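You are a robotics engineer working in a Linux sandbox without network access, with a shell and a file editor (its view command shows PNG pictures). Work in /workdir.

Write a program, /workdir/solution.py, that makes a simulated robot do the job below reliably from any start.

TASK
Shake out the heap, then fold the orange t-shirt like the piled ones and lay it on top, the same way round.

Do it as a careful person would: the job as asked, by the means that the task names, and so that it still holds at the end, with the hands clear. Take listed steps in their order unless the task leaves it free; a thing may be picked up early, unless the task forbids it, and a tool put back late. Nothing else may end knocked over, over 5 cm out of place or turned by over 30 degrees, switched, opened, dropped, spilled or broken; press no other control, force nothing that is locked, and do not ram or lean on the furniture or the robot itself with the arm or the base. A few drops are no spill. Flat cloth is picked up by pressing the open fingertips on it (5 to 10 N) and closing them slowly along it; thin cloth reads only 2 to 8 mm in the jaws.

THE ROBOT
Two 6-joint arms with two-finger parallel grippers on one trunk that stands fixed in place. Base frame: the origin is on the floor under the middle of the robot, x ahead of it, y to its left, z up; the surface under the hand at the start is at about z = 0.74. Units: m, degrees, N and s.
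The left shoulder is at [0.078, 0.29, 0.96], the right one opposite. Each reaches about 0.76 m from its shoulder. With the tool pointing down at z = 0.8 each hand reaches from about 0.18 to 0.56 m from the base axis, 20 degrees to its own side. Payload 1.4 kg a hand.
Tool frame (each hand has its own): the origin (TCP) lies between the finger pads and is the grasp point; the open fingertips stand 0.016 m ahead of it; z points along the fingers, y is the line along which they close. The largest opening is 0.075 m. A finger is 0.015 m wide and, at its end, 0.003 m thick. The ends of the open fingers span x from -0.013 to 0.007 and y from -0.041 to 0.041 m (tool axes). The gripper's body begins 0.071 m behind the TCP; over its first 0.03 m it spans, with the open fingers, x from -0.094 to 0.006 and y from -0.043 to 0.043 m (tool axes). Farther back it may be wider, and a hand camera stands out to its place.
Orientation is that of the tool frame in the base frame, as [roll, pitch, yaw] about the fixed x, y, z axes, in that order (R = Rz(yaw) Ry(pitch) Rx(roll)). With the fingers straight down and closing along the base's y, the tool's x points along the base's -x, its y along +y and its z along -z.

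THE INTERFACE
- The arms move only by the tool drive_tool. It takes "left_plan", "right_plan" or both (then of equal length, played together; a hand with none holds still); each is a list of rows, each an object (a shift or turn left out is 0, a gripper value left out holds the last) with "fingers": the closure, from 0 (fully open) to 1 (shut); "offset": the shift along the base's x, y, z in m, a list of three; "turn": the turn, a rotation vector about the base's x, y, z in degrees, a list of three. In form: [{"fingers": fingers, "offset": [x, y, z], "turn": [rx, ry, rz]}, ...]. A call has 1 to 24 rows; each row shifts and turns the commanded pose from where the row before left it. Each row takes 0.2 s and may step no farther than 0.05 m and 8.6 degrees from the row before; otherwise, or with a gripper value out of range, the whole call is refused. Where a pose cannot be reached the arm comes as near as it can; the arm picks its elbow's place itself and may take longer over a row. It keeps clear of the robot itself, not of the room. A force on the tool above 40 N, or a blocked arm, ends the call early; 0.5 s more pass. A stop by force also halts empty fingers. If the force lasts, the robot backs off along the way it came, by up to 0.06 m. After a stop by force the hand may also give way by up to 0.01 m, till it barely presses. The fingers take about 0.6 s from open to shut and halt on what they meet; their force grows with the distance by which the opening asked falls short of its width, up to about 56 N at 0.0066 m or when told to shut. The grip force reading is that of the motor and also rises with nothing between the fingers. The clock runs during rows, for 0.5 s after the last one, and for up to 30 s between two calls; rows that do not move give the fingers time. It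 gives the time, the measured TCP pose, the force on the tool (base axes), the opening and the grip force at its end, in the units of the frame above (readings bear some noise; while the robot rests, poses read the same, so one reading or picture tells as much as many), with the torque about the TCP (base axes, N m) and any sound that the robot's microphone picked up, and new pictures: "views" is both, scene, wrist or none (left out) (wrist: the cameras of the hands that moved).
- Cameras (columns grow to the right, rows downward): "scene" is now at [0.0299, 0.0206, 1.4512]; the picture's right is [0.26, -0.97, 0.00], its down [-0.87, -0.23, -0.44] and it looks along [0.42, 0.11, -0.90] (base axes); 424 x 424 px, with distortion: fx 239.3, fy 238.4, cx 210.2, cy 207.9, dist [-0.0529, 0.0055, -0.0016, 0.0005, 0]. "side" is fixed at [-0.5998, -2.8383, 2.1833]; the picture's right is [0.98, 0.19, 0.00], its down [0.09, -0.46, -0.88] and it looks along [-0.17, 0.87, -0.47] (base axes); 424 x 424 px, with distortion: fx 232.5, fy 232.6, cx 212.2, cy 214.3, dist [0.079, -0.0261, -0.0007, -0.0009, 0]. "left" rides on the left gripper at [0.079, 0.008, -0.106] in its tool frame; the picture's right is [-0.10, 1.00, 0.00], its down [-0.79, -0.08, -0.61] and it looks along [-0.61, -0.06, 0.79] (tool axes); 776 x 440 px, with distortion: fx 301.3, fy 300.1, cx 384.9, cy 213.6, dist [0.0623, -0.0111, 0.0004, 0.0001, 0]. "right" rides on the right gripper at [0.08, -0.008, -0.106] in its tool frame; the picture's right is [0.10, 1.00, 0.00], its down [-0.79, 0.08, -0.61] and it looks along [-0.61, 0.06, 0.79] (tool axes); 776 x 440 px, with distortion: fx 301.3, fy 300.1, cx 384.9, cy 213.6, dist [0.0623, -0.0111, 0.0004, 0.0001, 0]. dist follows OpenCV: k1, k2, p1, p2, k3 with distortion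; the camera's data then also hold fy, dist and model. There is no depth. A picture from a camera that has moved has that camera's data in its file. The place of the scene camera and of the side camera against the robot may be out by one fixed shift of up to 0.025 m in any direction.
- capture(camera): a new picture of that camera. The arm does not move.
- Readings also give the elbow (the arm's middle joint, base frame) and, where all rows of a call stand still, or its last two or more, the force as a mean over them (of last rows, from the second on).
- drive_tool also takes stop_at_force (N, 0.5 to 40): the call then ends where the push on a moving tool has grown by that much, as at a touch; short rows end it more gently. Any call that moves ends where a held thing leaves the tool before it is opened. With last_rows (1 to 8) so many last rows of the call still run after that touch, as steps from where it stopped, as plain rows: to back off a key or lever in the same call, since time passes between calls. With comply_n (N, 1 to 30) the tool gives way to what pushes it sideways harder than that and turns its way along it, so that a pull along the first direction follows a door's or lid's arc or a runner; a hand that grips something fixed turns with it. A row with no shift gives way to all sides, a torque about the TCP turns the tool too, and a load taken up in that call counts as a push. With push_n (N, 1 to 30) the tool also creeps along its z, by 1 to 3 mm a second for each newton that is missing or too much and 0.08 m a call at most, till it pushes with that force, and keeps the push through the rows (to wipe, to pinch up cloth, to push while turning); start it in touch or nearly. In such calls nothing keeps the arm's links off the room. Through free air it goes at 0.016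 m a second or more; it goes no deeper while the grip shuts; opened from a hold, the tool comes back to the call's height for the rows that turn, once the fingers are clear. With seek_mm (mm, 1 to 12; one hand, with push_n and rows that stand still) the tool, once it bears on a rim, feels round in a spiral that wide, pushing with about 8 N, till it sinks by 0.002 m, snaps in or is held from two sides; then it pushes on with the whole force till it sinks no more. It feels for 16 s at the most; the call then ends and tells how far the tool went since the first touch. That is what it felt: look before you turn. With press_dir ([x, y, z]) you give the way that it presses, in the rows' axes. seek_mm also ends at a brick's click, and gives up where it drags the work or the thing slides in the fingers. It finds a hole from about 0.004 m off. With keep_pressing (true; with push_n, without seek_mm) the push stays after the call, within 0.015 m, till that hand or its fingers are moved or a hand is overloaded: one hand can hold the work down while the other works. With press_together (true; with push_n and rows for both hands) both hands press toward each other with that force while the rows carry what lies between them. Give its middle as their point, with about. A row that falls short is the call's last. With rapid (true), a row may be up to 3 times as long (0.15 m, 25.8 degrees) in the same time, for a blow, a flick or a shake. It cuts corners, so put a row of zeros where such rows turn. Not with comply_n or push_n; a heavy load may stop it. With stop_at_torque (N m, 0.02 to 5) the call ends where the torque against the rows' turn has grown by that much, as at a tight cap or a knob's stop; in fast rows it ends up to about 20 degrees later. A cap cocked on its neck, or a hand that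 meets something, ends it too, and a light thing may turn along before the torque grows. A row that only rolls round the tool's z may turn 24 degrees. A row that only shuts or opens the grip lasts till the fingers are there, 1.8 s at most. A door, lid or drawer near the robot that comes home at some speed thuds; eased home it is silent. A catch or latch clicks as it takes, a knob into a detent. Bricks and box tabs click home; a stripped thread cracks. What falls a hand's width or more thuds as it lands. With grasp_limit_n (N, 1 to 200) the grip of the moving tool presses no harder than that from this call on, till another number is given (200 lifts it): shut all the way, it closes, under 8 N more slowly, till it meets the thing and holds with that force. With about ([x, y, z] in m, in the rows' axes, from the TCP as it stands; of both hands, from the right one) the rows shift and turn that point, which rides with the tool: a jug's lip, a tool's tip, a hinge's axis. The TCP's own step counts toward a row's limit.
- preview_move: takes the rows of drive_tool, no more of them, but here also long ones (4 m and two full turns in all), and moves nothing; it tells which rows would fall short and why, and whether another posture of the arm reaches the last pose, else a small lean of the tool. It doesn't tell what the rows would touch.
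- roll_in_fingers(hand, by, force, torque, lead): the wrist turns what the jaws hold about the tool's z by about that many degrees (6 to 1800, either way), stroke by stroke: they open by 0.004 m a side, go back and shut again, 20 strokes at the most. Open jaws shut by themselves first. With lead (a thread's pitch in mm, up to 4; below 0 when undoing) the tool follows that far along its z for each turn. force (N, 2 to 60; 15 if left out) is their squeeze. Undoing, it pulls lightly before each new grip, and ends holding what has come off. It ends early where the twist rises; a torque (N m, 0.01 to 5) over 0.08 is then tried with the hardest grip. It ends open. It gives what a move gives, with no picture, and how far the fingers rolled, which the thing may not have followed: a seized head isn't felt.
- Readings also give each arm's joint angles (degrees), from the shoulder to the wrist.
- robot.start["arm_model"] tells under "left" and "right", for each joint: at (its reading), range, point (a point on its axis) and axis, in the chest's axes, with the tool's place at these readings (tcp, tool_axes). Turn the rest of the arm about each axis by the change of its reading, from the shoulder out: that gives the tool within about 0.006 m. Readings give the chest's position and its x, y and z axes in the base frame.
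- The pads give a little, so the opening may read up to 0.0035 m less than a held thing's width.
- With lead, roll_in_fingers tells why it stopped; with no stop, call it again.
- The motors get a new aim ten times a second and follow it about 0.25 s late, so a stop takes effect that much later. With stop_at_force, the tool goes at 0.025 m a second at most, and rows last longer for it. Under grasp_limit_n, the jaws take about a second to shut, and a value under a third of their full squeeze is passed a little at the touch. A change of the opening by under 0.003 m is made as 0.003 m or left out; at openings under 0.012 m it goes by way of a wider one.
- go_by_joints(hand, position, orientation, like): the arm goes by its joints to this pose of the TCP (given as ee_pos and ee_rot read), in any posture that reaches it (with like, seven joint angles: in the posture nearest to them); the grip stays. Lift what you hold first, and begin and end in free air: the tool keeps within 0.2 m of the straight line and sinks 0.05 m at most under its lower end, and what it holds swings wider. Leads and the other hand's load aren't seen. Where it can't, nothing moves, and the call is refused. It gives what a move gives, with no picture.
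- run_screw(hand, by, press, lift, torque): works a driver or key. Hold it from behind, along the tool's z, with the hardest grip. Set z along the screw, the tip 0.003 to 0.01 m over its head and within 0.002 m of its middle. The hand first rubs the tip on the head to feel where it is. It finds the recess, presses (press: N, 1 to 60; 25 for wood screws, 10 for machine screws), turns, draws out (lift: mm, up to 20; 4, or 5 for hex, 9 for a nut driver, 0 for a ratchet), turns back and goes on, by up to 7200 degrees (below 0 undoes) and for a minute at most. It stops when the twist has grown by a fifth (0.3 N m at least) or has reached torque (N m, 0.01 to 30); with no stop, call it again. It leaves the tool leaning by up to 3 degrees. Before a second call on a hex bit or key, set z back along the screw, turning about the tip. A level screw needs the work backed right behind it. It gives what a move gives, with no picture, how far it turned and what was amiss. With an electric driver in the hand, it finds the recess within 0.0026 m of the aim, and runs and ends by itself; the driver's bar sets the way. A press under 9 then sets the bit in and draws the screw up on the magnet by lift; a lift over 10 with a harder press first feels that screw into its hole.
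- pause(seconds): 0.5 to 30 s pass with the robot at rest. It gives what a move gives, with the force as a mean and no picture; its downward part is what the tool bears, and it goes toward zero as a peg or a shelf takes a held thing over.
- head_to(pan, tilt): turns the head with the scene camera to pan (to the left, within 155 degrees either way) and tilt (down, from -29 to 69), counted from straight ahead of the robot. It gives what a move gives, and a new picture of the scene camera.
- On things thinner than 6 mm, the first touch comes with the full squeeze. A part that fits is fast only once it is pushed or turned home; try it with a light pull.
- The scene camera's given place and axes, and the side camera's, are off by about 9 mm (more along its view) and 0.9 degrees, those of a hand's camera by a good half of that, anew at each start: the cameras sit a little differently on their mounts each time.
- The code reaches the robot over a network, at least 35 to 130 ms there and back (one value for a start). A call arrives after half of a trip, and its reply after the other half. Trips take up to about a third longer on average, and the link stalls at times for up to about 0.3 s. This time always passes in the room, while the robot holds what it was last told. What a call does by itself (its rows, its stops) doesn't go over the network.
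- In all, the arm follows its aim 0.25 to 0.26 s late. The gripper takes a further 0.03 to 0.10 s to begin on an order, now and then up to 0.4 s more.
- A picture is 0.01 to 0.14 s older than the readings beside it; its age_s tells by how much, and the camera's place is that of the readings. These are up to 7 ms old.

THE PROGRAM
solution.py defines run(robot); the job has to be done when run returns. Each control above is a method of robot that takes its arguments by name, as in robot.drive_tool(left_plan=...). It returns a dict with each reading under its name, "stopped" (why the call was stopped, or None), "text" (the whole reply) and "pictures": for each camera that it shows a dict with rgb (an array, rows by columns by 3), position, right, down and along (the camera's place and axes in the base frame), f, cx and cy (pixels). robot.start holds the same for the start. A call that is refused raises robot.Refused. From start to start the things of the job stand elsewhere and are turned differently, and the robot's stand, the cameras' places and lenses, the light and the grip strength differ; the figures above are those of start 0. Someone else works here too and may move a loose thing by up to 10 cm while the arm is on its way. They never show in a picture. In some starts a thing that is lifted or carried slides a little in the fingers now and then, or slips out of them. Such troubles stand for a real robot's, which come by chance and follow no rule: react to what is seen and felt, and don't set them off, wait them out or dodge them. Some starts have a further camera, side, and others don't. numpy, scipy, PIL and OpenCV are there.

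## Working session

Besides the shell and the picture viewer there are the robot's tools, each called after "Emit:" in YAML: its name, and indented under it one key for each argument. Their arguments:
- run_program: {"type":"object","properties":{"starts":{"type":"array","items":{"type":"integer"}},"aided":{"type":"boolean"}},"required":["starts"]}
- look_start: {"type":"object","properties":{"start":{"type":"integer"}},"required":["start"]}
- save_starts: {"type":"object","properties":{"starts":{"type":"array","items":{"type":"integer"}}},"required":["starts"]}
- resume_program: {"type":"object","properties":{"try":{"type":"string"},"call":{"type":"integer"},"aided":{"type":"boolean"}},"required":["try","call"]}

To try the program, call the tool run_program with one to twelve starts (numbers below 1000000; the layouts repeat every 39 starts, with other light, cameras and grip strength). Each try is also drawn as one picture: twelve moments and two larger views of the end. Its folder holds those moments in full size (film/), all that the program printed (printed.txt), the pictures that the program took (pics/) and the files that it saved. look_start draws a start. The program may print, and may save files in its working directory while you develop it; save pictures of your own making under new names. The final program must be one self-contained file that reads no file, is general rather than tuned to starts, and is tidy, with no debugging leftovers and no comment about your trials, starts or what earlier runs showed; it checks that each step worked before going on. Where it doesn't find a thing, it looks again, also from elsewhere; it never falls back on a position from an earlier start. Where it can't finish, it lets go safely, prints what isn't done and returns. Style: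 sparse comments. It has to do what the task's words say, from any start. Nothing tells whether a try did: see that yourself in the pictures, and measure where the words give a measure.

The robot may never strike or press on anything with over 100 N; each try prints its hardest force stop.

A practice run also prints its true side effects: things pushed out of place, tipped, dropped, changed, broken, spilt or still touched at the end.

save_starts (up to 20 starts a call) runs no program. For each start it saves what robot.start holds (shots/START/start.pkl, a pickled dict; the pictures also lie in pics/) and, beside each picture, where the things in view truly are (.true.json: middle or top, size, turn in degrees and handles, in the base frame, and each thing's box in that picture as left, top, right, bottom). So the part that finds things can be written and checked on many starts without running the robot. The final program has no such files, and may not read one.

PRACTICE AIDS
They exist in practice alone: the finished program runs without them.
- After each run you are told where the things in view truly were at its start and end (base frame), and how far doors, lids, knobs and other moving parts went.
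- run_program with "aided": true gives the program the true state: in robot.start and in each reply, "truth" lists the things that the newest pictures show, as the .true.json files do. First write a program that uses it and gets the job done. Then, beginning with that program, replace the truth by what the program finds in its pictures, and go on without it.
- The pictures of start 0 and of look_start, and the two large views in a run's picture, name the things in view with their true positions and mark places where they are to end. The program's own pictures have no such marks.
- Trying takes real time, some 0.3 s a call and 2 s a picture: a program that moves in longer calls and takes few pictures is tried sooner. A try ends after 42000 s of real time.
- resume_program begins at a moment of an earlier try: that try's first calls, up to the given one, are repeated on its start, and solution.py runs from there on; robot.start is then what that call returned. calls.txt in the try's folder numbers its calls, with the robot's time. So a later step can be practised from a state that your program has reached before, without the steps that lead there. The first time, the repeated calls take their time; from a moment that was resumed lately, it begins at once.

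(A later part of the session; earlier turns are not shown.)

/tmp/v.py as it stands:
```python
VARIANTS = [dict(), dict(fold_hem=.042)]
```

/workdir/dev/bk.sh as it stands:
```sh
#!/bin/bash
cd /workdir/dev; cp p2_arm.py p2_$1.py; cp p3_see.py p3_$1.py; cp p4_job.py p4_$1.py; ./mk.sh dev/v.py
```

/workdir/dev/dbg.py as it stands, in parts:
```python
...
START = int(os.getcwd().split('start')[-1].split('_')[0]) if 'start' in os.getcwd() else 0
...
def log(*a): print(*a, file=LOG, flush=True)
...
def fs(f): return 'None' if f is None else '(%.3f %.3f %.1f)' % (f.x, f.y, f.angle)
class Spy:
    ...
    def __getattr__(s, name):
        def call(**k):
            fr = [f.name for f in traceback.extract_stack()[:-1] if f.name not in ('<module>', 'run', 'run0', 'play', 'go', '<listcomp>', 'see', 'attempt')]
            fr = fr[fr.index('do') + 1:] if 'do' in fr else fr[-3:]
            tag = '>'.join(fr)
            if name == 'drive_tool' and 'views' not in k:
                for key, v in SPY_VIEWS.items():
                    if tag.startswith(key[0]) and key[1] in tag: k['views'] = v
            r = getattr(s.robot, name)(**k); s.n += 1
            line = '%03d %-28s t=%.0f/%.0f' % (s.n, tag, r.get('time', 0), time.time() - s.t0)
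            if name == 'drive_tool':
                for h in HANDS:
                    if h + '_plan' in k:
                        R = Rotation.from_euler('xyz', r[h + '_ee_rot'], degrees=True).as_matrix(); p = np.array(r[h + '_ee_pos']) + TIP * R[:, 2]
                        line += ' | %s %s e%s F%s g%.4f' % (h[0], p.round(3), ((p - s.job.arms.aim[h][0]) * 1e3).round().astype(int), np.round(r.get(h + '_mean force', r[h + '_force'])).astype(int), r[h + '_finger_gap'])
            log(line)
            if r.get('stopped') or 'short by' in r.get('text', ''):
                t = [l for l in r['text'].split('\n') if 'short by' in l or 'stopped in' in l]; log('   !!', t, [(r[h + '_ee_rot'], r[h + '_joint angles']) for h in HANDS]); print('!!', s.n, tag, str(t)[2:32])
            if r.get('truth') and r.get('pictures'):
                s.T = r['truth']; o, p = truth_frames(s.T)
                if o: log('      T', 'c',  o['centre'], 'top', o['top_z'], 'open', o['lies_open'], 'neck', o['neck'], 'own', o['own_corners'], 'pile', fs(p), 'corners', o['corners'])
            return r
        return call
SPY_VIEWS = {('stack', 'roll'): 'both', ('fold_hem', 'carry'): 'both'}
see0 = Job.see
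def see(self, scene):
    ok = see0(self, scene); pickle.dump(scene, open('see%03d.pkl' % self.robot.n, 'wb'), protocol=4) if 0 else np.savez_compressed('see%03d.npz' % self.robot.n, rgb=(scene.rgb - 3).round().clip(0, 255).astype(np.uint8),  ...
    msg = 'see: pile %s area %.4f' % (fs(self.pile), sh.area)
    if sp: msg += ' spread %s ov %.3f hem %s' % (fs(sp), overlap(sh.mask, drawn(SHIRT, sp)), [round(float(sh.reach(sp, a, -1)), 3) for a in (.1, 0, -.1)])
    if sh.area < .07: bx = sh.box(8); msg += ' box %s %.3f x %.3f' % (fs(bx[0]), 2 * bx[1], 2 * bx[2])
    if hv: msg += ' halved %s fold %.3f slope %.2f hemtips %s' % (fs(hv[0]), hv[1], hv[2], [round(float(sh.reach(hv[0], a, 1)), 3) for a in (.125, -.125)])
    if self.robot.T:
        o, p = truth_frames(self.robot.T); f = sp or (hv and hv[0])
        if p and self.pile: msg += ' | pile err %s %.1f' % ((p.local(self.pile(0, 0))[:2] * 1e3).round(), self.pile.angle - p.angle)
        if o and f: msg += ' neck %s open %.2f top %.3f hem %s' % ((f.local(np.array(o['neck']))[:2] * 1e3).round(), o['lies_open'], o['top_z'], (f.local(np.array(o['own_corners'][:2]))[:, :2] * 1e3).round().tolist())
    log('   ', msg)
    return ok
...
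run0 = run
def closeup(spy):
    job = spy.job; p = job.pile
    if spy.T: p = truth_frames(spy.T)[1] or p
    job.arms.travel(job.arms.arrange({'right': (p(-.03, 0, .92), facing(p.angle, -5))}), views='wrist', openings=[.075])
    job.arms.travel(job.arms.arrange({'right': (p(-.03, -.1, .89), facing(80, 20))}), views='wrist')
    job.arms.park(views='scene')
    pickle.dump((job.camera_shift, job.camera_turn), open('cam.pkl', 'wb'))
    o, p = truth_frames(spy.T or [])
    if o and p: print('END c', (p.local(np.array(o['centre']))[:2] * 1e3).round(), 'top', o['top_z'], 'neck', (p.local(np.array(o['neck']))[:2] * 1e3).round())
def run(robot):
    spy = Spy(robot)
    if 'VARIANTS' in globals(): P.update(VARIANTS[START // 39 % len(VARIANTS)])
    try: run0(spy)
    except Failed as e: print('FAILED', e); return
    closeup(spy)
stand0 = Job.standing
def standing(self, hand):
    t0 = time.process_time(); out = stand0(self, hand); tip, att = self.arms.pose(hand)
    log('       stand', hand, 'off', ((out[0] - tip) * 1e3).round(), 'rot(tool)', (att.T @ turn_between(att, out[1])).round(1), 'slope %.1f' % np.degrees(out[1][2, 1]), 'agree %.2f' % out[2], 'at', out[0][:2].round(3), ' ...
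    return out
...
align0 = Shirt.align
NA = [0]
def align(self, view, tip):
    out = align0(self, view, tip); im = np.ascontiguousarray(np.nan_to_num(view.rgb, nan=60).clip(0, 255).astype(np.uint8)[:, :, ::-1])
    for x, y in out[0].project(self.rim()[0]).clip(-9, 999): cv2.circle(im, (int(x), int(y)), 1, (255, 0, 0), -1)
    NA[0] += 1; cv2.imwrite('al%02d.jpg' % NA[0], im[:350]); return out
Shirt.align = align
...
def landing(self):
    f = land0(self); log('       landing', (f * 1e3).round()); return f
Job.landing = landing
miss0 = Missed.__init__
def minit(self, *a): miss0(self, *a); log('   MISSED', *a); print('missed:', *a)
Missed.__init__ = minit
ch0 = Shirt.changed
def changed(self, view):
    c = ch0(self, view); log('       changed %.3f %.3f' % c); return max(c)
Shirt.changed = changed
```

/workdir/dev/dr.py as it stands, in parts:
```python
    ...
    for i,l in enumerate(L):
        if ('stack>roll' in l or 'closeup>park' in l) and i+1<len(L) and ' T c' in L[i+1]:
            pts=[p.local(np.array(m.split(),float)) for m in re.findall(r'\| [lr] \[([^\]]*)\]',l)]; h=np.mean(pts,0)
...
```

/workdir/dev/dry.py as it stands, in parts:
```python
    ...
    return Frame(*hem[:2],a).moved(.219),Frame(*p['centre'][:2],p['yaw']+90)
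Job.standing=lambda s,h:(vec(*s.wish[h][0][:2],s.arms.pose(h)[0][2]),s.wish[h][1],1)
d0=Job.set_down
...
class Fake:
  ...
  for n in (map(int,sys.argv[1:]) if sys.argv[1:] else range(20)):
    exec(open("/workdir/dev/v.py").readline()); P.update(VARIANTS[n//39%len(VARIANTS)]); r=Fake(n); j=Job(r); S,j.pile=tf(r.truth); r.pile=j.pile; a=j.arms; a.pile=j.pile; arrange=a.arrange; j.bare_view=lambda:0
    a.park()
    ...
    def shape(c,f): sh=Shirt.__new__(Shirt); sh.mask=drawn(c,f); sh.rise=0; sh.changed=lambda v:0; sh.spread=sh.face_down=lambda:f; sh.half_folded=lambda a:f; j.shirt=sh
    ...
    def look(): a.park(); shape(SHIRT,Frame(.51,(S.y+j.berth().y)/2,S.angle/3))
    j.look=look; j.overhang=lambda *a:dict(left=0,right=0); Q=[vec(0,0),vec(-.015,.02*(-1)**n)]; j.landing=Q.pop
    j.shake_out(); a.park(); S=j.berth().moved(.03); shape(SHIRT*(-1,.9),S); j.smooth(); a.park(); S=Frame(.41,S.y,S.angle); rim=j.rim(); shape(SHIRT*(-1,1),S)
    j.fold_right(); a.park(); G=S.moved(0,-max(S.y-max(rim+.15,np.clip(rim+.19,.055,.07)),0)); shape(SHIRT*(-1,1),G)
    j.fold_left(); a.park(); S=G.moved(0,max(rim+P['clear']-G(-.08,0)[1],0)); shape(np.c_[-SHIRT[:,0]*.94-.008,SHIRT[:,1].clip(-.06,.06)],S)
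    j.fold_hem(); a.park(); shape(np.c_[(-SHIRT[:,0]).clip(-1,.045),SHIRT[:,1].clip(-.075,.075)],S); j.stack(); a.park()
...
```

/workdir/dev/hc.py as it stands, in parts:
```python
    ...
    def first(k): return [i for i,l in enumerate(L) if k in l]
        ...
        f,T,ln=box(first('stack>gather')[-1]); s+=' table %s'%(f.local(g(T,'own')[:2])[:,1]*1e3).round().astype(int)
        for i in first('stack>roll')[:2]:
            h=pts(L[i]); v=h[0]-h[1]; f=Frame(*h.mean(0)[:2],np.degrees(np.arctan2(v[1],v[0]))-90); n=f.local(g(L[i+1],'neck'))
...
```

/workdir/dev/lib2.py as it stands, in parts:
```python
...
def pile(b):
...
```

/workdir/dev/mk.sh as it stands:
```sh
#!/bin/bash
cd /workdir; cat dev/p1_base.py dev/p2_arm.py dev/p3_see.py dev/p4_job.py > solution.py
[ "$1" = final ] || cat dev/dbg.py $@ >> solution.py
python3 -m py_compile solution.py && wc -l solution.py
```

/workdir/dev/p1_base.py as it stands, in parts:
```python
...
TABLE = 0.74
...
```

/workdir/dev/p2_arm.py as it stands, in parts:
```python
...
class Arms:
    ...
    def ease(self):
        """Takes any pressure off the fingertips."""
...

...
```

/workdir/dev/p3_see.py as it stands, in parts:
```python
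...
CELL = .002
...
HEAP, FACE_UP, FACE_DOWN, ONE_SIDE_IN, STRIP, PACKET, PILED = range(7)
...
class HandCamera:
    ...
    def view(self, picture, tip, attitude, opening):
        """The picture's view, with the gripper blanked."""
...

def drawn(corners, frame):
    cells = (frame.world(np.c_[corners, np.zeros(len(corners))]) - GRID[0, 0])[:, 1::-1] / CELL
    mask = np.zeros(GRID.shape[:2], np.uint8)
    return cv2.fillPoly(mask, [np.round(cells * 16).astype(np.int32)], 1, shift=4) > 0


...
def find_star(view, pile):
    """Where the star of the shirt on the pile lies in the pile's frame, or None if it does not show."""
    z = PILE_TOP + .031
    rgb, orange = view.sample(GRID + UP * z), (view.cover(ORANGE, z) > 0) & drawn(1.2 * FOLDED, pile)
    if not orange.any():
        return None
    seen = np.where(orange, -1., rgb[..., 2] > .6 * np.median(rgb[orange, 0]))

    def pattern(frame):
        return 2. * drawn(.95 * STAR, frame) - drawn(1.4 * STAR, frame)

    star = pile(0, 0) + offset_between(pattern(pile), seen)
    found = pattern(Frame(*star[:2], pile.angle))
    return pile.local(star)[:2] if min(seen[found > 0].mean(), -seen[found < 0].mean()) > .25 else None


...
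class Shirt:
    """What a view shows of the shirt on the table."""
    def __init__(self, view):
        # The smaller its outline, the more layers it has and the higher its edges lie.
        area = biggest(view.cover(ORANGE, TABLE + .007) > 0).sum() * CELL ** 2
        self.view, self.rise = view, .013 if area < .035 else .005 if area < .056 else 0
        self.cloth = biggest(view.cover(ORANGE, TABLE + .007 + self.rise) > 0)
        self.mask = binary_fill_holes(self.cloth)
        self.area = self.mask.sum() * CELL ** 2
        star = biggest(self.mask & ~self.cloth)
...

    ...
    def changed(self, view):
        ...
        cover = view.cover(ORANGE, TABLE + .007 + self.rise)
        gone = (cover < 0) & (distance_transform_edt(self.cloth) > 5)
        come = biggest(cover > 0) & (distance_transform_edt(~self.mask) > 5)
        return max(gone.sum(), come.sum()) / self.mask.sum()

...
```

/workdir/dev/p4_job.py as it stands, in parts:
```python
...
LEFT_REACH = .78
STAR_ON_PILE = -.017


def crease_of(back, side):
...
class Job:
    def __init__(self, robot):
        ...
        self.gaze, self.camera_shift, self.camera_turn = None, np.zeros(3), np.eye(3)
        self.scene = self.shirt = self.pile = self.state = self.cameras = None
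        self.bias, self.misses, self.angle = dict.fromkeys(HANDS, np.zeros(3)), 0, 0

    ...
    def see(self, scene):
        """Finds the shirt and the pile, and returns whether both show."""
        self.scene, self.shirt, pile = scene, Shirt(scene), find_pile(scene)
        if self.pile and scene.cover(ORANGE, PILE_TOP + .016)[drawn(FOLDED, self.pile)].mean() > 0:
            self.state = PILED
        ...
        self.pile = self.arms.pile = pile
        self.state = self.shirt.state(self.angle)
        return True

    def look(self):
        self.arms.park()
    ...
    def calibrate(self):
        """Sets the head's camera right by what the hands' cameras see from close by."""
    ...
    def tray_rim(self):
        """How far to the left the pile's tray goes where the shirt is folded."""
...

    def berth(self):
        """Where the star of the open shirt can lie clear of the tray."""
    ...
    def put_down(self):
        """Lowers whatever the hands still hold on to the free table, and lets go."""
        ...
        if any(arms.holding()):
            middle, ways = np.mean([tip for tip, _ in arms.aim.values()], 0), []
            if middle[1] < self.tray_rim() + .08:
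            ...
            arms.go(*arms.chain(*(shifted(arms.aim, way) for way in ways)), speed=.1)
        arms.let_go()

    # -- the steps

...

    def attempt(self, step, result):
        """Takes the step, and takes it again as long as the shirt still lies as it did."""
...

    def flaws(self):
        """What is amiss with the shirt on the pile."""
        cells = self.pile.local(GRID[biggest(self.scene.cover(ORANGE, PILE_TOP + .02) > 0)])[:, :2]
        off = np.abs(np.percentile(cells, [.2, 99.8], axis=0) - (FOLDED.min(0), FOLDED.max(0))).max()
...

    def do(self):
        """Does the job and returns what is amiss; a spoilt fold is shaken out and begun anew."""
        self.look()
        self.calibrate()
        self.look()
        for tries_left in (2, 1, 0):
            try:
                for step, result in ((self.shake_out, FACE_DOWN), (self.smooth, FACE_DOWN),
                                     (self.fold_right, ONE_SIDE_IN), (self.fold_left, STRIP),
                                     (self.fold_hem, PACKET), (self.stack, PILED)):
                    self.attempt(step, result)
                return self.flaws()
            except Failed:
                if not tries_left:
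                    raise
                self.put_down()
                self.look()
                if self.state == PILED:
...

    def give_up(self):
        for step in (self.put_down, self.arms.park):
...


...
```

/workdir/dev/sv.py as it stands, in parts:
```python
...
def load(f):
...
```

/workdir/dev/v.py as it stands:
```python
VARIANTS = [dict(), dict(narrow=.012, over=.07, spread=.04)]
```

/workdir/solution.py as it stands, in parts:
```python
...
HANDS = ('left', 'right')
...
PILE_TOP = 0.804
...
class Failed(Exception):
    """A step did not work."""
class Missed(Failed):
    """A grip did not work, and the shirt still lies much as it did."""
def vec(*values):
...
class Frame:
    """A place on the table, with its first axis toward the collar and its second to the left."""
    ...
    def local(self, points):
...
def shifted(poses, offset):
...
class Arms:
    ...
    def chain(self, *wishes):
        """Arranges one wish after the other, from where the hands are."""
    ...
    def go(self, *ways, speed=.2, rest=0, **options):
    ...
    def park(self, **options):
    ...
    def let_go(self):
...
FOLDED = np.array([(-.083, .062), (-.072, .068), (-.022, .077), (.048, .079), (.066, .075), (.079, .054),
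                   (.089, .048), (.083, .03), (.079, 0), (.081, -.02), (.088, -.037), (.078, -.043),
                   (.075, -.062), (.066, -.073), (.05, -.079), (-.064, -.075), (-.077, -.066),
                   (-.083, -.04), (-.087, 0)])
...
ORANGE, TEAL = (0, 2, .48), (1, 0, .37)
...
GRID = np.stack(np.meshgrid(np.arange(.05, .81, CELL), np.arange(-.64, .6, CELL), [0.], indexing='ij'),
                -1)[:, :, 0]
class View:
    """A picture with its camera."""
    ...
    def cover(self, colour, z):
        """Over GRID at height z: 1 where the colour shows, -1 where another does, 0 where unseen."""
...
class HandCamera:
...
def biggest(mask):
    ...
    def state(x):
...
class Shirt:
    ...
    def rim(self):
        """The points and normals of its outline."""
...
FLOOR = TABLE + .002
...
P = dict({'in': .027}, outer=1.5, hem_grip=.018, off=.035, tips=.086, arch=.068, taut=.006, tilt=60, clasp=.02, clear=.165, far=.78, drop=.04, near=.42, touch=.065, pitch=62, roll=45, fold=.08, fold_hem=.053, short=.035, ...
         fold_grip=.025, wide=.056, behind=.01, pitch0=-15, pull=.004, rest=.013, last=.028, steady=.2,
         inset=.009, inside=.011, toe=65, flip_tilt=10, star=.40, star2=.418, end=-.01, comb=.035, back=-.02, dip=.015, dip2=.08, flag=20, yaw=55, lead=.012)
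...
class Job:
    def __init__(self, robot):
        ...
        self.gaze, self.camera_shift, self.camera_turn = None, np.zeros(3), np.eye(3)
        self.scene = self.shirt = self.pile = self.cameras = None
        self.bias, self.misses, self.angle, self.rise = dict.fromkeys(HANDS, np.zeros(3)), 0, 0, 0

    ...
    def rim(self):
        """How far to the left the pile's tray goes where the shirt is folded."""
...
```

```bash
cd /workdir/dev && python3 - <<'E'
s=open('p4_job.py').read()
a=s.index("    def attempt(self, step, result):"); b=s.index("    def flaws(self):")
s=s[:a]+'''    # -- the whole

    def attempt(self, step):
        """Takes the step, lets go safely if it fails, and looks at what has come of it."""
        try:
            step()
        except Missed:
            self.arms.ease()
            self.arms.let_go()
        except Failed:
            self.put_down()
        self.look()

    def following(self, step):
        """The step that the shirt needs next."""
        if self.state == FACE_DOWN:
            return self.fold_right if step in (self.smooth, self.fold_right) else self.smooth
        return {ONE_SIDE_IN: self.fold_left, STRIP: self.fold_hem, PACKET: self.stack}.get(self.state, self.shake_out)

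'''+s[b:]
a=s.index("    def do(self):"); b=s.index("    def give_up(self):")
s=s[:a]+'''    def do(self):
        """Does the job and returns what is amiss."""
        self.look()
        self.calibrate()
        self.look()
        step = self.shake_out
        for _ in range(MOST_STEPS):
            self.attempt(step)
            if self.state == PILED:
                return self.flaws()
            last, step = step, self.following(step)
            self.misses = self.misses + 1 if step == last else 0
            if self.misses > 3:
                break
        raise Failed(f"the step '{step.__name__.replace('_', ' ')}' does not work")

'''+s[b:]
s=s.replace("STAR_ON_PILE = -.017\n","STAR_ON_PILE = -.017\nMOST_STEPS = 20\n")
s=s.replace("self.scene = self.shirt = self.pile = self.state = self.cameras = None\n        self.bias, self.misses, self.angle = dict.fromkeys(HANDS, np.zeros(3)), 0, 0",
 "self.scene = self.shirt = self.pile = self.cameras = None\n        self.state, self.angle, self.misses, self.bias = HEAP, 0, 0, dict.fromkeys(HANDS, np.zeros(3))")
s=s.replace("if self.pile and scene.cover(ORANGE, PILE_TOP + .016)","if self.state == PACKET and scene.cover(ORANGE, PILE_TOP + .016)")
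s=s.replace('''        self.state = self.shirt.state(self.angle)
''','''        state = self.shirt.state(self.angle)
        # What looks more folded than one step can have made it is a heap.
        self.state = state if state <= max(self.state, FACE_UP) + 1 else HEAP
''')
a=s.index("            middle, ways = np.mean([tip"); b=s.index("        arms.let_go()\n\n    # -- the steps")
s=s[:a]+'''            middle = np.mean([tip for tip, _ in arms.aim.values()], 0)
            by_pile = middle[1] < self.tray_rim() + .08
            stops = [vec(*middle[:2], 1.05), self.berth()(0, 0, 1.05)] if by_pile else [middle]
            stops.append(vec(*stops[-1][:2], min(FLOOR + .05, middle[2])))
            arms.go(*arms.chain(*(shifted(arms.aim, stop - middle) for stop in stops)), speed=.1)
'''+s[b:]
open('p4_job.py','w').write(s)

s=open('dbg.py').read()
s=s.replace("'see', 'attempt')]","'see', 'attempt', 'shake_and_lay')]")
s=s.replace("SPY_VIEWS = {('stack', 'roll'): 'both', ('fold_hem', 'carry'): 'both'}","SPY_VIEWS = {('stack', 'swing'): 'scene', ('fold_hem', 'carry'): 'scene'}")
s=s.replace("msg = 'see: pile %s area %.4f' % (fs(self.pile), sh.area)","msg = 'see: pile %s state %d area %.4f' % (fs(self.pile), self.state, sh.area)")
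s=s.replace("    if 'VARIANTS' in globals(): P.update(VARIANTS[START // 39 % len(VARIANTS)])\n    try: run0(spy)\n    except Failed as e: print('FAILED', e); return\n    closeup(spy)",
 "    run0(spy)\n    if spy.job.state == PILED: closeup(spy)")
s=s.replace("'agree %.2f' % out[2], ","'agree %.2f' % AG[0], ").replace("    NA[0] += 1;","    AG[0] = out[1]; NA[0] += 1;").replace("NA = [0]","NA = [0]; AG = [0]")
s=s.replace("log('       landing', (f * 1e3).round())","log('       landing', (np.array(f) * 1e3).round())")
s=s.replace("miss0 = Missed.__init__\ndef minit(self, *a): miss0(self, *a); log('   MISSED', *a); print('missed:', *a)\nMissed.__init__ = minit","def minit(self, *a): Exception.__init__(self, *a); log('   ' + type(self).__name__.upper(), *a); print(type(self).__name__, *a)\nFailed.__init__ = minit")
s=s.replace("log('       changed %.3f %.3f' % c); return max(c)","log('       changed %.3f' % c); return c")
s=s.replace("job.arms.park(views='scene')","job.arms.park(views='scene')")
s=s.replace("if sh.area < .07: bx","if .01 < sh.area < .07 and self.state != PILED: bx")
open('dbg.py','w').write(s)

s=open('dry.py').read()
s=s.replace("s.wish[h][1],1)","s.wish[h][1])").replace('exec(open("/workdir/dev/v.py").readline()); P.update(VARIANTS[n//39%len(VARIANTS)]); ','').replace("j.rim()","j.tray_rim()").replace("P['clear']",".165")
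s=s.replace("Q=[vec(0,0),vec(-.015,.02*(-1)**n)]","Q=[vec(.015,0),vec(-.015,.02*(-1)**n)]; j.view=lambda r:0; find_pile=lambda v:None")
open('dry.py','w').write(s)
for f in ('dr.py','hc.py','le.py','ga.py','sz.py'):
    s=open(f).read(); s=s.replace("'stack>roll' in l","('stack>roll' in l or 'swing>' in l)").replace("first('stack>roll')","(first('stack>roll') or first('swing>'))"); open(f,'w').write(s)
E
echo "" > v.py; ./mk.sh; cd ..; python3 -m pyflakes solution.py 2>/dev/null | head; time python3 dev/dry.py 1 11 13 12 0 15 17
python3 - <<'E'
import sys,glob,re,pickle,os
exec(''.join(open(f'/workdir/dev/{n}.py').read() for n in('p1_base','p2_arm','p3_see','p4_job')))
sys.path.insert(0,'/workdir/dev'); import vis
for d in sorted(glob.glob('runs/052_start*'))+sorted(glob.glob('runs/051_start*')):
    if not os.path.exists(d+'/cam.pkl'): continue
    L=open(d+'/log.txt').read(); fs=sorted(glob.glob(d+'/pics/*_scene.png')); sh,tw=pickle.load(open(d+'/cam.pkl','rb'))
    def vw(f): v=View(vis.load(f)); v.position=v.position+sh; v.axes=v.axes@tw; return v
    j=Job.__new__(Job); j.pile=Frame(*map(float,re.findall(r'see: pile \(([^)]*)\)',L)[-1].split())); j.state=PACKET; j.angle=0
    s=find_star(vw(fs[-2]),j.pile); j.see(vw(fs[-1]))
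    cells=j.pile.local(GRID[biggest(j.scene.cover(ORANGE, PILE_TOP + .02) > 0)])[:, :2]
    print(d[5:],None if s is None else (s*1e3).round(),j.state,((np.percentile(cells,[.2,99.8],axis=0)-(FOLDED.min(0),FOLDED.max(0)))*1e3).round().T.ravel(),j.flaws())
E
```

```text
1340 solution.py
1 t 158 {}
11 t 173 {}
13 t 176 {}
12 t 179 {}
0 t 159 {}
15 t 174 {}
17 t 175 {}
052_start12 None 6 [-15. -15.  12.  -2.] []
052_start15 [-7.  8.] 6 [271. 284. 270. 266.] ["an edge of the shirt is 28.4 cm off the pile's"]
052_start17 None 6 [440. 434. -23.  36.] ["an edge of the shirt is 44.0 cm off the pile's"]
052_start2 [-5. -9.] 6 [19.  4. -1. -3.] []
052_start4 [-7. -4.] 6 [  8. -10.  -3.   7.] []
052_start40 [-8. -7.] 6 [ -6. -11.  28.  22.] ["an edge of the shirt is 2.8 cm off the pile's"]
052_start46 [-2.  7.] 6 [14. -3.  3. 14.] []
052_start49 [-18.   3.] 6 [379. 363. 144. 143.] ["an edge of the shirt is 37.9 cm off the pile's"]
052_start57 [-12.   2.] 6 [ 8. -2. 11.  6.] []
052_start58 [-10.  12.] 6 [  9. -11.  -5.  24.] []
052_start9 None 6 [301. 311. 205. 200.] ["an edge of the shirt is 31.1 cm off the pile's"]
051_start0 [-15.  11.] 6 [ -6. -10.   6.  15.] []
051_start1 [-26.  -7.] 6 [-16. -12.  13.   4.] []
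051_start11 [-22.  -6.] 6 [-19. -14.  16.  12.] []
051_start12 None 6 [ -3. -11. -14.  12.] []
051_start13 None 6 [-28. -28.   2.  14.] ["an edge of the shirt is 2.8 cm off the pile's"]
051_start14 None 6 [-17.   2.   1.  11.] ['its front does not show on top']
051_start3 None 6 [-26. -10.  -2.   0.] ["an edge of the shirt is 2.6 cm off the pile's"]
051_start41 [-24.   4.] 6 [-12.  -6.   1.  -4.] []
051_start45 None 6 [-22.  -8.   3.  13.] []
051_start5 [-29.   4.] 6 [-19.  -9.  -3.   8.] []
051_start55 [-28. -11.] 6 [-20. -12.  -5.   9.] []
051_start8 [-23.  -8.] 6 [-14.  -5.  -2.  -8.] []
real	0m53.039s
user	0m46.799s
sys	0m6.330s
```

```bash
cd /workdir && cat > /tmp/bl.py <<'E'
import sys,glob
sys.path.insert(0,'/workdir/dev'); from sv import *
for d in sorted(glob.glob('runs/05[012]_start*')):
    v=load(sorted(glob.glob(d+'/see*.npz'))[-1]); m=(v.cover(ORANGE,TABLE+.02)>0).astype(np.uint8)
    n,l,st,c=cv2.connectedComponentsWithStats(m,connectivity=4); o=np.argsort(-st[1:,4])[:3]+1
    print(d[5:],[(round(st[i,4]*CELL**2,4),GRID[int(c[i,1]),int(c[i,0]),:2].round(2).tolist(),'B' if st[i,0]==0 or st[i,1]==0 or st[i,0]+st[i,2]==m.shape[1] or st[i,1]+st[i,3]==m.shape[0] else '') for i in o if st[i,4]>400])
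E
python3 /tmp/bl.py | sed 's/np.float64//g' | cut -c1-150 | awk 'NR%2'
```

```text
050_start0 [((0.0281), [0.37, 0.05], ''), ((0.002), [0.2, 0.34], ''), ((0.0019), [0.2, -0.37], '')]
050_start13 [((0.0261), [0.38, 0.05], ''), ((0.0139), [0.76, -0.14], 'B')]
050_start42 [((0.0246), [0.35, 0.06], ''), ((0.0057), [0.79, -0.13], 'B')]
050_start45 [((0.0273), [0.37, 0.05], ''), ((0.0061), [0.79, -0.14], 'B')]
050_start50 [((0.0257), [0.35, 0.05], ''), ((0.0022), [0.19, 0.33], ''), ((0.002), [0.21, -0.39], '')]
050_start55 [((0.0268), [0.35, 0.05], ''), ((0.0146), [0.76, -0.09], 'B')]
051_start0 [((0.0271), [0.35, 0.04], ''), ((0.0021), [0.2, 0.34], ''), ((0.0019), [0.2, -0.37], '')]
051_start11 [((0.0285), [0.37, 0.05], ''), ((0.0022), [0.19, 0.33], ''), ((0.0019), [0.2, -0.38], '')]
051_start13 [((0.0271), [0.37, 0.06], ''), ((0.0141), [0.76, -0.15], 'B')]
051_start3 [((0.0281), [0.35, 0.05], ''), ((0.0058), [0.79, -0.13], 'B')]
051_start45 [((0.0287), [0.34, 0.04], ''), ((0.0061), [0.79, -0.14], 'B')]
051_start55 [((0.0285), [0.35, 0.07], ''), ((0.0145), [0.76, -0.09], 'B')]
052_start12 [((0.0248), [0.35, 0.11], ''), ((0.0055), [0.79, -0.04], 'B')]
052_start17 [((0.0269), [0.36, 0.05], ''), ((0.0146), [0.76, -0.25], 'B')]
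052_start4 [((0.0272), [0.34, 0.05], ''), ((0.0069), [0.78, -0.14], 'B')]
052_start46 [((0.0249), [0.35, 0.06], ''), ((0.006), [0.79, -0.18], 'B')]
052_start53 [((0.0463), [0.42, 0.05], ''), ((0.0066), [0.79, -0.24], 'B')]
052_start58 [((0.028), [0.37, 0.06], ''), ((0.0069), [0.79, -0.18], 'B')]
```

```bash
cd /workdir/dev && python3 - <<'E'
s=open('p3_see.py').read()
s=s.replace('''def drawn(corners, frame):''','''def island(mask):
    """The biggest patch that does not run out over the border, as woodwork and floor do."""
    return biggest(mask & ~binary_propagation(np.pad(mask[1:-1, 1:-1] & False, 1, constant_values=True), mask=mask))


def drawn(corners, frame):''')
s=s.replace('''    return biggest(mask & ~binary_propagation(np.pad(mask[1:-1, 1:-1] & False, 1, constant_values=True), mask=mask))
''','''    _, labels = cv2.connectedComponents(np.pad(mask, 1, constant_values=True).astype(np.uint8), connectivity=4)
    return biggest(mask & (labels != labels[0, 0])[1:-1, 1:-1])
''')
s=s.replace("area = biggest(view.cover(ORANGE","area = island(view.cover(ORANGE").replace("self.cloth = biggest(view.cover","self.cloth = island(view.cover").replace("come = biggest(cover > 0)","come = island(cover > 0)")
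s=s.replace("rgb[..., 2] > .6 * np.median","rgb[..., 2] > .5 * np.median")
s=s.replace("if min(seen[found > 0].mean(), -seen[found < 0].mean()) > .25 else None","if seen[found > 0].mean() - seen[found < 0].mean() > .7 else None")
open('p3_see.py','w').write(s)
s=open('p4_job.py').read()
s=s.replace("GRID[biggest(self.scene.cover(ORANGE","GRID[island(self.scene.cover(ORANGE")
open('p4_job.py','w').write(s)
E
cd ..; cat > dev/fw.py <<'E'
import sys,glob,re,pickle,os
exec(''.join(open(f'/workdir/dev/{n}.py').read() for n in('p1_base','p2_arm','p3_see','p4_job')))
sys.path.insert(0,'/workdir/dev'); import vis
for d in sys.argv[1:]:
    if not os.path.exists(d+'/cam.pkl'): continue
    L=open(d+'/log.txt').read(); fs=sorted(glob.glob(d+'/pics/*_scene.png')); sh,tw=pickle.load(open(d+'/cam.pkl','rb'))
    def vw(f): v=View(vis.load(f)); v.position=v.position+sh; v.axes=v.axes@tw; return v
    j=Job.__new__(Job); j.pile=Frame(*map(float,re.findall(r'see: pile \(([^)]*)\)',L)[-1].split())); j.state=PACKET; j.angle=0
    s=find_star(vw(fs[-2]),j.pile); j.see(vw(fs[-1]))
    cells=j.pile.local(GRID[island(j.scene.cover(ORANGE, PILE_TOP + .02) > 0)])[:, :2]
    print(d[5:],None if s is None else (s*1e3).round(),j.state,((np.percentile(cells,[.2,99.8],axis=0)-(FOLDED.min(0),FOLDED.max(0)))*1e3).round().T.ravel(),j.flaws())
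E
python3 dev/fw.py runs/052_start* runs/051_start*; python3 - <<'E'
import sys,glob,re
sys.path.insert(0,'/workdir/dev'); from sv import *
for d in sorted(glob.glob('runs/05[12]_start*')): print(d[5:],''.join(str(Shirt(load(f)).state(5)) for f in sorted(glob.glob(d+'/see*.npz'))),end=' ')
E
```

```text
052_start12 [-25.  -6.] 6 [-15. -15.  12.  -2.] []
052_start15 [-7.  6.] 6 [  6. -22.   9.   5.] []
052_start17 None 6 [ 2. -2. 16. 27.] ["an edge of the shirt is 2.7 cm off the pile's"]
052_start2 [-5. -9.] 6 [19.  4. -1. -3.] []
052_start4 [-7. -4.] 6 [  8. -10.  -3.   7.] []
052_start40 [-8. -7.] 6 [ -6. -11.  28.  22.] ["an edge of the shirt is 2.8 cm off the pile's"]
052_start46 [-2.  7.] 6 [14. -3.  3. 14.] []
052_start49 [-18.   3.] 6 [ 3. -3.  7.  7.] []
052_start57 [-12.   2.] 6 [ 8. -2. 11.  6.] []
052_start58 [-10.  12.] 6 [  9. -11.  -5.  24.] []
052_start9 [-17.  27.] 6 [ 3. 10. -6. 18.] []
051_start0 [-15.  11.] 6 [ -6. -10.   6.  15.] []
051_start1 [-26.  -7.] 6 [-16. -12.  13.   4.] []
051_start11 [-22.  -6.] 6 [-19. -14.  16.  12.] []
051_start12 [-27.   6.] 6 [ -3. -11. -14.  12.] []
051_start13 None 6 [-28. -28.   2.  14.] ["an edge of the shirt is 2.8 cm off the pile's"]
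051_start14 [-29.   5.] 6 [-17.   2.   1.  11.] []
051_start3 None 6 [-26. -10.  -2.   0.] ["an edge of the shirt is 2.6 cm off the pile's"]
051_start41 [-24.   4.] 6 [-12.  -6.   1.  -4.] []
051_start45 None 6 [-22.  -8.   3.  13.] []
051_start5 [-29.   4.] 6 [-19.  -9.  -3.   8.] []
051_start55 [-28. -11.] 6 [-20. -12.  -5.   9.] []
051_start8 [-23.  -8.] 6 [-14.  -5.  -2.  -8.] []
051_start0 111223445 051_start1 11122345 051_start11 111122345 051_start12 111122345 051_start13 111122345 051_start14 11122345 051_start3 111122345 051_start41 111223455 051_start45 1111222345 051_start5 111122345 051_start55 111122345 051_start8 11122345 052_start12 1111223455 052_start15 1111223455 052_start17 111122345 052_start2 11122345 052_start4 111122345 052_start40 11122345 052_start46 111122345 052_start49 1111223445 052_start53 1112234444 052_start57 1111223455 052_start58 11112234555 052_start9 111122345 
```

```bash
cd /workdir/dev && python3 - <<'E'
s=open('p4_job.py').read()
s=s.replace('''        cells = self.pile.local(GRID[island(self.scene.cover(ORANGE, PILE_TOP + .02) > 0)])[:, :2]
''','''        below, above = (self.scene.cover(ORANGE, PILE_TOP + height) > 0 for height in (.008, .022))
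        cells = self.pile.local(GRID[island(below & above)])[:, :2]
''')
open('p4_job.py','w').write(s)
s=open('fw.py').read()
s=s.replace("island(j.scene.cover(ORANGE, PILE_TOP + .02) > 0)","island((j.scene.cover(ORANGE, PILE_TOP + .008) > 0)&(j.scene.cover(ORANGE, PILE_TOP + .022) > 0))")
open('fw.py','w').write(s)
E
cd ..; python3 dev/fw.py runs/052_start{17,58,46,2,49} runs/051_start{13,3,0}; dev/bk.sh 054
```

```text
052_start17 None 6 [ 3. -2. 18. 20.] []
052_start58 [-10.  12.] 6 [ 15. -12.  -3.  21.] []
052_start46 [-2.  7.] 6 [17. -4.  4.  9.] []
052_start2 [-5. -9.] 6 [22.  2.  0. -9.] []
052_start49 [-18.   3.] 6 [ 9. -4.  8.  4.] []
051_start13 None 6 [-28. -29.   2.   8.] ["an edge of the shirt is 2.9 cm off the pile's"]
051_start3 None 6 [-23. -10.  -1.  -3.] []
051_start0 [-15.  11.] 6 [  0. -11.   7.  10.] []
1348 solution.py
```

Emit:
run_program:
  starts: [20,21,22,23,24,25,26,27,28,29,30,31]
  aided: false

```text
start 20: the program ran to its end; ended at 251 s after 94 calls; force stops 0; side effects: none; picture: runs/054_start20/film.png
truly, at the start (base frame, m): orange baby t-shirt middle [0.422, 0.1, 0.742], its own corners (two of the hem, then the upper outer ends) [[0.256, 0.254, 0.742], [0.226, -0.013, 0.744], [0.485, -0.118, 0.743], [0.532, 0.297, 0.743]], the middle of its top edge [0.581, 0.081, 0.742], 100% lying open; folded teal t-shirt middle [0.381, -0.333, 0.794], turned -94.0 degrees; folded blue t-shirt middle [0.384, -0.334, 0.774], turned -94.0 degrees; folded cream t-shirt middle [0.381, -0.338, 0.754], turned -95.0 degrees; clothes tray middle [0.382, -0.332, 0.746], turned -94.0 degrees
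truly, at the end (base frame, m): orange baby t-shirt middle [0.377, -0.334, 0.823], its own corners (two of the hem, then the upper outer ends) [[0.441, -0.326, 0.811], [0.436, -0.366, 0.81], [0.416, -0.301, 0.832], [0.398, -0.356, 0.818]], the middle of its top edge [0.455, -0.338, 0.806], 25% lying open; folded teal t-shirt middle [0.381, -0.333, 0.794], turned -94.0 degrees; folded blue t-shirt middle [0.384, -0.334, 0.774], turned -94.0 degrees; folded cream t-shirt middle [0.381, -0.338, 0.754], turned -95.0 degrees; clothes tray middle [0.382, -0.332, 0.746], turned -94.0 degrees

start 21: the program ran to its end; ended at 247 s after 95 calls; force stops 0; side effects: none; picture: runs/054_start21/film.png
truly, at the start (base frame, m): orange baby t-shirt middle [0.433, 0.066, 0.742], its own corners (two of the hem, then the upper outer ends) [[0.226, 0.157, 0.742], [0.286, -0.106, 0.744], [0.565, -0.119, 0.743], [0.473, 0.289, 0.743]], the middle of its top edge [0.59, 0.101, 0.742], 100% lying open; folded teal t-shirt middle [0.357, -0.358, 0.794], turned -100.0 degrees; folded blue t-shirt middle [0.359, -0.365, 0.774], turned -100.0 degrees; folded cream t-shirt middle [0.356, -0.368, 0.754], turned -101.0 degrees; clothes tray middle [0.358, -0.358, 0.746], turned -100.0 degrees
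truly, at the end (base frame, m): orange baby t-shirt middle [0.356, -0.346, 0.82], its own corners (two of the hem, then the upper outer ends) [[0.412, -0.359, 0.81], [0.402, -0.396, 0.815], [0.377, -0.334, 0.827], [0.414, -0.288, 0.808]], the middle of its top edge [0.448, -0.362, 0.802], 27% lying open; folded teal t-shirt middle [0.357, -0.358, 0.794], turned -100.0 degrees; folded blue t-shirt middle [0.359, -0.365, 0.774], turned -100.0 degrees; folded cream t-shirt middle [0.356, -0.368, 0.754], turned -101.0 degrees; clothes tray middle [0.358, -0.358, 0.746], turned -100.0 degrees

start 22: the program ran to its end; ended at 239 s after 96 calls; force stops 0; side effects: none; picture: runs/054_start22/film.png
truly, at the start (base frame, m): orange baby t-shirt middle [0.397, 0.174, 0.742], its own corners (two of the hem, then the upper outer ends) [[0.238, 0.336, 0.742], [0.196, 0.07, 0.744], [0.45, -0.046, 0.743], [0.516, 0.367, 0.743]], the middle of its top edge [0.555, 0.149, 0.742], 100% lying open; folded teal t-shirt middle [0.386, -0.226, 0.794], turned -79.0 degrees; folded blue t-shirt middle [0.39, -0.219, 0.774], turned -78.0 degrees; folded cream t-shirt middle [0.388, -0.222, 0.754], turned -80.0 degrees; clothes tray middle [0.387, -0.225, 0.746], turned -79.0 degrees
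truly, at the end (base frame, m): orange baby t-shirt middle [0.382, -0.223, 0.82], its own corners (two of the hem, then the upper outer ends) [[0.429, -0.201, 0.809], [0.441, -0.247, 0.808], [0.419, -0.182, 0.823], [0.416, -0.225, 0.81]], the middle of its top edge [0.475, -0.199, 0.801], 29% lying open; folded teal t-shirt middle [0.385, -0.229, 0.794], turned -79.0 degrees

start 23: the program ran to its end; ended at 250 s after 93 calls; force stops 0; side effects: none; picture: runs/054_start23/film.png
truly, at the start (base frame, m): orange baby t-shirt middle [0.384, 0.219, 0.742], its own corners (two of the hem, then the upper outer ends) [[0.174, 0.303, 0.742], [0.243, 0.043, 0.744], [0.522, 0.039, 0.743], [0.416, 0.443, 0.743]], the middle of its top edge [0.54, 0.26, 0.742], 100% lying open; folded teal t-shirt middle [0.296, -0.242, 0.794], turned -81.0 degrees; folded blue t-shirt middle [0.3, -0.235, 0.774], turned -80.0 degrees; folded cream t-shirt middle [0.298, -0.239, 0.754], turned -81.0 degrees; clothes tray middle [0.297, -0.241, 0.746], turned -81.0 degrees
truly, at the end (base frame, m): orange baby t-shirt middle [0.286, -0.238, 0.819], its own corners (two of the hem, then the upper outer ends) [[0.343, -0.199, 0.815], [0.356, -0.296, 0.809], [0.289, -0.233, 0.812], [0.29, -0.22, 0.813]], the middle of its top edge [0.384, -0.229, 0.804], 30% lying open; folded teal t-shirt middle [0.296, -0.242, 0.794], turned -81.0 degrees; folded blue t-shirt middle [0.3, -0.235, 0.774], turned -80.0 degrees; folded cream t-shirt middle [0.298, -0.238, 0.754], turned -81.0 degrees; clothes tray middle [0.297, -0.241, 0.746], turned -81.0 degrees

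start 24: the program ran to its end; ended at 234 s after 93 calls; force stops 0; side effects: none; picture: runs/054_start24/film.png
truly, at the start (base frame, m): orange baby t-shirt middle [0.389, 0.066, 0.742], its own corners (two of the hem, then the upper outer ends) [[0.256, 0.249, 0.742], [0.175, -0.008, 0.744], [0.41, -0.16, 0.743], [0.536, 0.239, 0.743]], the middle of its top edge [0.543, 0.018, 0.742], 100% lying open; folded teal t-shirt middle [0.335, -0.4, 0.794], turned -80.0 degrees; folded blue t-shirt middle [0.339, -0.393, 0.774], turned -79.0 degrees; folded cream t-shirt middle [0.337, -0.396, 0.754], turned -81.0 degrees; clothes tray middle [0.336, -0.399, 0.746], turned -80.0 degrees
truly, at the end (base frame, m): orange baby t-shirt middle [0.321, -0.397, 0.821], its own corners (two of the hem, then the upper outer ends) [[0.363, -0.363, 0.81], [0.38, -0.432, 0.81], [0.337, -0.385, 0.819], [0.325, -0.365, 0.813]], the middle of its top edge [0.427, -0.387, 0.803], 30% lying open; folded teal t-shirt middle [0.335, -0.4, 0.794], turned -80.0 degrees; folded blue t-shirt middle [0.339, -0.393, 0.774], turned -79.0 degrees; folded cream t-shirt middle [0.337, -0.396, 0.754], turned -81.0 degrees; clothes tray middle [0.336, -0.399, 0.746], turned -80.0 degrees
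!! 70 fold_hem>unclasp right hand out of reach, appro

start 25: the program ran to its end; ended at 240 s after 90 calls; force stops 0; side effects: none; picture: runs/054_start25/film.png
truly, at the start (base frame, m): orange baby t-shirt middle [0.438, 0.084, 0.742], its own corners (two of the hem, then the upper outer ends) [[0.224, 0.156, 0.742], [0.307, -0.1, 0.744], [0.587, -0.087, 0.743], [0.457, 0.31, 0.743]], the middle of its top edge [0.591, 0.134, 0.742], 100% lying open; folded teal t-shirt middle [0.314, -0.289, 0.794], turned -89.0 degrees; folded blue t-shirt middle [0.319, -0.287, 0.774], turned -88.0 degrees; folded cream t-shirt middle [0.316, -0.291, 0.754], turned -90.0 degrees; clothes tray middle [0.315, -0.288, 0.746], turned -89.0 degrees
truly, at the end (base frame, m): orange baby t-shirt middle [0.296, -0.275, 0.82], its own corners (two of the hem, then the upper outer ends) [[0.357, -0.251, 0.813], [0.361, -0.293, 0.81], [0.322, -0.264, 0.829], [0.302, -0.255, 0.813]], the middle of its top edge [0.38, -0.266, 0.807], 28% lying open; folded teal t-shirt middle [0.314, -0.289, 0.794], turned -89.0 degrees; folded blue t-shirt middle [0.319, -0.287, 0.774], turned -88.0 degrees; folded cream t-shirt middle [0.316, -0.291, 0.754], turned -90.0 degrees; clothes tray middle [0.315, -0.288, 0.746], turned -89.0 degrees

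start 26: the program ran to its end; ended at 241 s after 91 calls; force stops 0; side effects: none; picture: runs/054_start26/film.png
truly, at the start (base frame, m): orange baby t-shirt middle [0.41, 0.04, 0.742], its own corners (two of the hem, then the upper outer ends) [[0.198, 0.119, 0.742], [0.273, -0.14, 0.744], [0.553, -0.136, 0.743], [0.437, 0.265, 0.743]], the middle of its top edge [0.565, 0.085, 0.742], 100% lying open; folded teal t-shirt middle [0.365, -0.405, 0.794], turned -103.0 degrees; folded blue t-shirt middle [0.368, -0.413, 0.774], turned -102.0 degrees; folded cream t-shirt middle [0.364, -0.416, 0.754], turned -104.0 degrees; clothes tray middle [0.366, -0.405, 0.746], turned -103.0 degrees
truly, at the end (base frame, m): orange baby t-shirt middle [0.361, -0.397, 0.819], its own corners (two of the hem, then the upper outer ends) [[0.409, -0.39, 0.806], [0.388, -0.466, 0.812], [0.395, -0.404, 0.816], [0.385, -0.374, 0.813]], the middle of its top edge [0.46, -0.425, 0.797], 31% lying open; folded teal t-shirt middle [0.365, -0.405, 0.794], turned -103.0 degrees; folded blue t-shirt middle [0.368, -0.413, 0.774], turned -102.0 degrees; folded cream t-shirt middle [0.364, -0.416, 0.754], turned -104.0 degrees; clothes tray middle [0.366, -0.405, 0.746], turned -103.0 degrees

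start 27: the program ran to its end; ended at 285 s after 108 calls; force stops 0; side effects: none; picture: runs/054_start27/film.png
truly, at the start (base frame, m): orange baby t-shirt middle [0.425, 0.107, 0.742], its own corners (two of the hem, then the upper outer ends) [[0.207, 0.167, 0.742], [0.305, -0.084, 0.744], [0.583, -0.056, 0.743], [0.431, 0.334, 0.743]], the middle of its top edge [0.575, 0.166, 0.742], 100% lying open; folded teal t-shirt middle [0.39, -0.317, 0.794], turned -89.0 degrees; folded blue t-shirt middle [0.395, -0.315, 0.774], turned -89.0 degrees; folded cream t-shirt middle [0.391, -0.319, 0.754], turned -90.0 degrees; clothes tray middle [0.391, -0.316, 0.746], turned -89.0 degrees
truly, at the end (base frame, m): orange baby t-shirt middle [0.385, -0.318, 0.823], its own corners (two of the hem, then the upper outer ends) [[0.421, -0.293, 0.808], [0.422, -0.373, 0.806], [0.443, -0.326, 0.805], [0.416, -0.323, 0.805]], the middle of its top edge [0.484, -0.319, 0.797], 30% lying open; folded teal t-shirt middle [0.39, -0.317, 0.794], turned -89.0 degrees; folded blue t-shirt middle [0.395, -0.315, 0.774], turned -89.0 degrees; folded cream t-shirt middle [0.391, -0.319, 0.754], turned -90.0 degrees; clothes tray middle [0.391, -0.316, 0.746], turned -89.0 degrees
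!! 43 fold_right>fold_side>take>set_down>set_down>press right hand out of reach, appro
Missed the hands could not get down to the shirt
!! 44 ease right hand out of reach, appro

start 28: the program ran to its end; ended at 236 s after 90 calls; force stops 0; side effects: none; picture: runs/054_start28/film.png
truly, at the start (base frame, m): orange baby t-shirt middle [0.503, 0.212, 0.742], its own corners (two of the hem, then the upper outer ends) [[0.347, 0.377, 0.742], [0.3, 0.112, 0.744], [0.552, -0.009, 0.743], [0.626, 0.403, 0.743]], the middle of its top edge [0.661, 0.184, 0.742], 100% lying open; folded teal t-shirt middle [0.42, -0.229, 0.794], turned -117.0 degrees; folded blue t-shirt middle [0.422, -0.233, 0.774], turned -117.0 degrees; folded cream t-shirt middle [0.418, -0.234, 0.754], turned -118.0 degrees; clothes tray middle [0.421, -0.228, 0.746], turned -118.0 degrees
truly, at the end (base frame, m): orange baby t-shirt middle [0.411, -0.218, 0.821], its own corners (two of the hem, then the upper outer ends) [[0.456, -0.217, 0.812], [0.425, -0.294, 0.816], [0.439, -0.225, 0.838], [0.418, -0.214, 0.818]], the middle of its top edge [0.503, -0.26, 0.804], 30% lying open; folded teal t-shirt middle [0.415, -0.235, 0.794], turned -115.0 degrees; folded blue t-shirt middle [0.417, -0.241, 0.774], turned -114.0 degrees

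start 29: the program ran to its end; ended at 253 s after 98 calls; force stops 0; side effects: none; picture: runs/054_start29/film.png
truly, at the start (base frame, m): orange baby t-shirt middle [0.403, 0.232, 0.742], its own corners (two of the hem, then the upper outer ends) [[0.278, 0.42, 0.742], [0.187, 0.167, 0.744], [0.415, 0.006, 0.743], [0.556, 0.399, 0.743]], the middle of its top edge [0.555, 0.177, 0.742], 100% lying open; folded teal t-shirt middle [0.385, -0.164, 0.794], turned -75.0 degrees; folded blue t-shirt middle [0.389, -0.157, 0.774], turned -75.0 degrees; folded cream t-shirt middle [0.387, -0.16, 0.754], turned -76.0 degrees; clothes tray middle [0.386, -0.163, 0.746], turned -76.0 degrees; pizza box lid middle [0.495, 0.076, 0.571], turned to 0.0 degrees (shut 90.0, open 0.0)
truly, at the end (base frame, m): orange baby t-shirt middle [0.382, -0.164, 0.82], its own corners (two of the hem, then the upper outer ends) [[0.415, -0.119, 0.807], [0.444, -0.221, 0.813], [0.39, -0.13, 0.829], [0.377, -0.123, 0.813]], the middle of its top edge [0.481, -0.15, 0.793], 29% lying open
truly, parts that move: pizza box lid turns from 90 (shut) to 0 (open) degrees: 0 at the start, 0 to 0 on the way, 0 at the end

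start 30: the program ran to its end; ended at 241 s after 93 calls; force stops 0; side effects: none; picture: runs/054_start30/film.png
truly, at the start (base frame, m): orange baby t-shirt middle [0.396, 0.023, 0.742], its own corners (two of the hem, then the upper outer ends) [[0.25, 0.196, 0.742], [0.188, -0.066, 0.744], [0.434, -0.2, 0.743], [0.53, 0.207, 0.743]], the middle of its top edge [0.553, -0.014, 0.742], 100% lying open; folded teal t-shirt middle [0.285, -0.333, 0.794], turned -87.0 degrees; folded blue t-shirt middle [0.29, -0.33, 0.774], turned -86.0 degrees; folded cream t-shirt middle [0.287, -0.334, 0.754], turned -88.0 degrees; clothes tray middle [0.286, -0.333, 0.746], turned -87.0 degrees
truly, at the end (base frame, m): orange baby t-shirt middle [0.272, -0.33, 0.821], its own corners (two of the hem, then the upper outer ends) [[0.31, -0.303, 0.813], [0.312, -0.381, 0.82], [0.323, -0.317, 0.826], [0.31, -0.34, 0.805]], the middle of its top edge [0.377, -0.332, 0.803], 31% lying open; folded teal t-shirt middle [0.285, -0.333, 0.794], turned -87.0 degrees; folded blue t-shirt middle [0.29, -0.33, 0.774], turned -86.0 degrees; folded cream t-shirt middle [0.287, -0.334, 0.754], turned -88.0 degrees; clothes tray middle [0.286, -0.333, 0.746], turned -87.0 degrees

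start 31: the program ran to its end; ended at 259 s after 98 calls; force stops 0; side effects: none; picture: runs/054_start31/film.png
truly, at the start (base frame, m): orange baby t-shirt middle [0.448, 0.187, 0.742], its own corners (two of the hem, then the upper outer ends) [[0.231, 0.25, 0.742], [0.325, -0.002, 0.744], [0.603, 0.022, 0.743], [0.457, 0.414, 0.743]], the middle of its top edge [0.599, 0.244, 0.742], 100% lying open; folded teal t-shirt middle [0.344, -0.212, 0.794], turned -79.0 degrees; folded blue t-shirt middle [0.348, -0.205, 0.774], turned -78.0 degrees; folded cream t-shirt middle [0.346, -0.209, 0.754], turned -79.0 degrees; clothes tray middle [0.345, -0.211, 0.746], turned -79.0 degrees
truly, at the end (base frame, m): orange baby t-shirt middle [0.334, -0.207, 0.82], its own corners (two of the hem, then the upper outer ends) [[0.378, -0.19, 0.808], [0.397, -0.256, 0.81], [0.374, -0.177, 0.809], [0.351, -0.221, 0.809]], the middle of its top edge [0.433, -0.177, 0.8], 30% lying open; folded teal t-shirt middle [0.344, -0.212, 0.794], turned -79.0 degrees; folded blue t-shirt middle [0.348, -0.205, 0.774], turned -78.0 degrees; folded cream t-shirt middle [0.346, -0.209, 0.754], turned -79.0 degrees
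```

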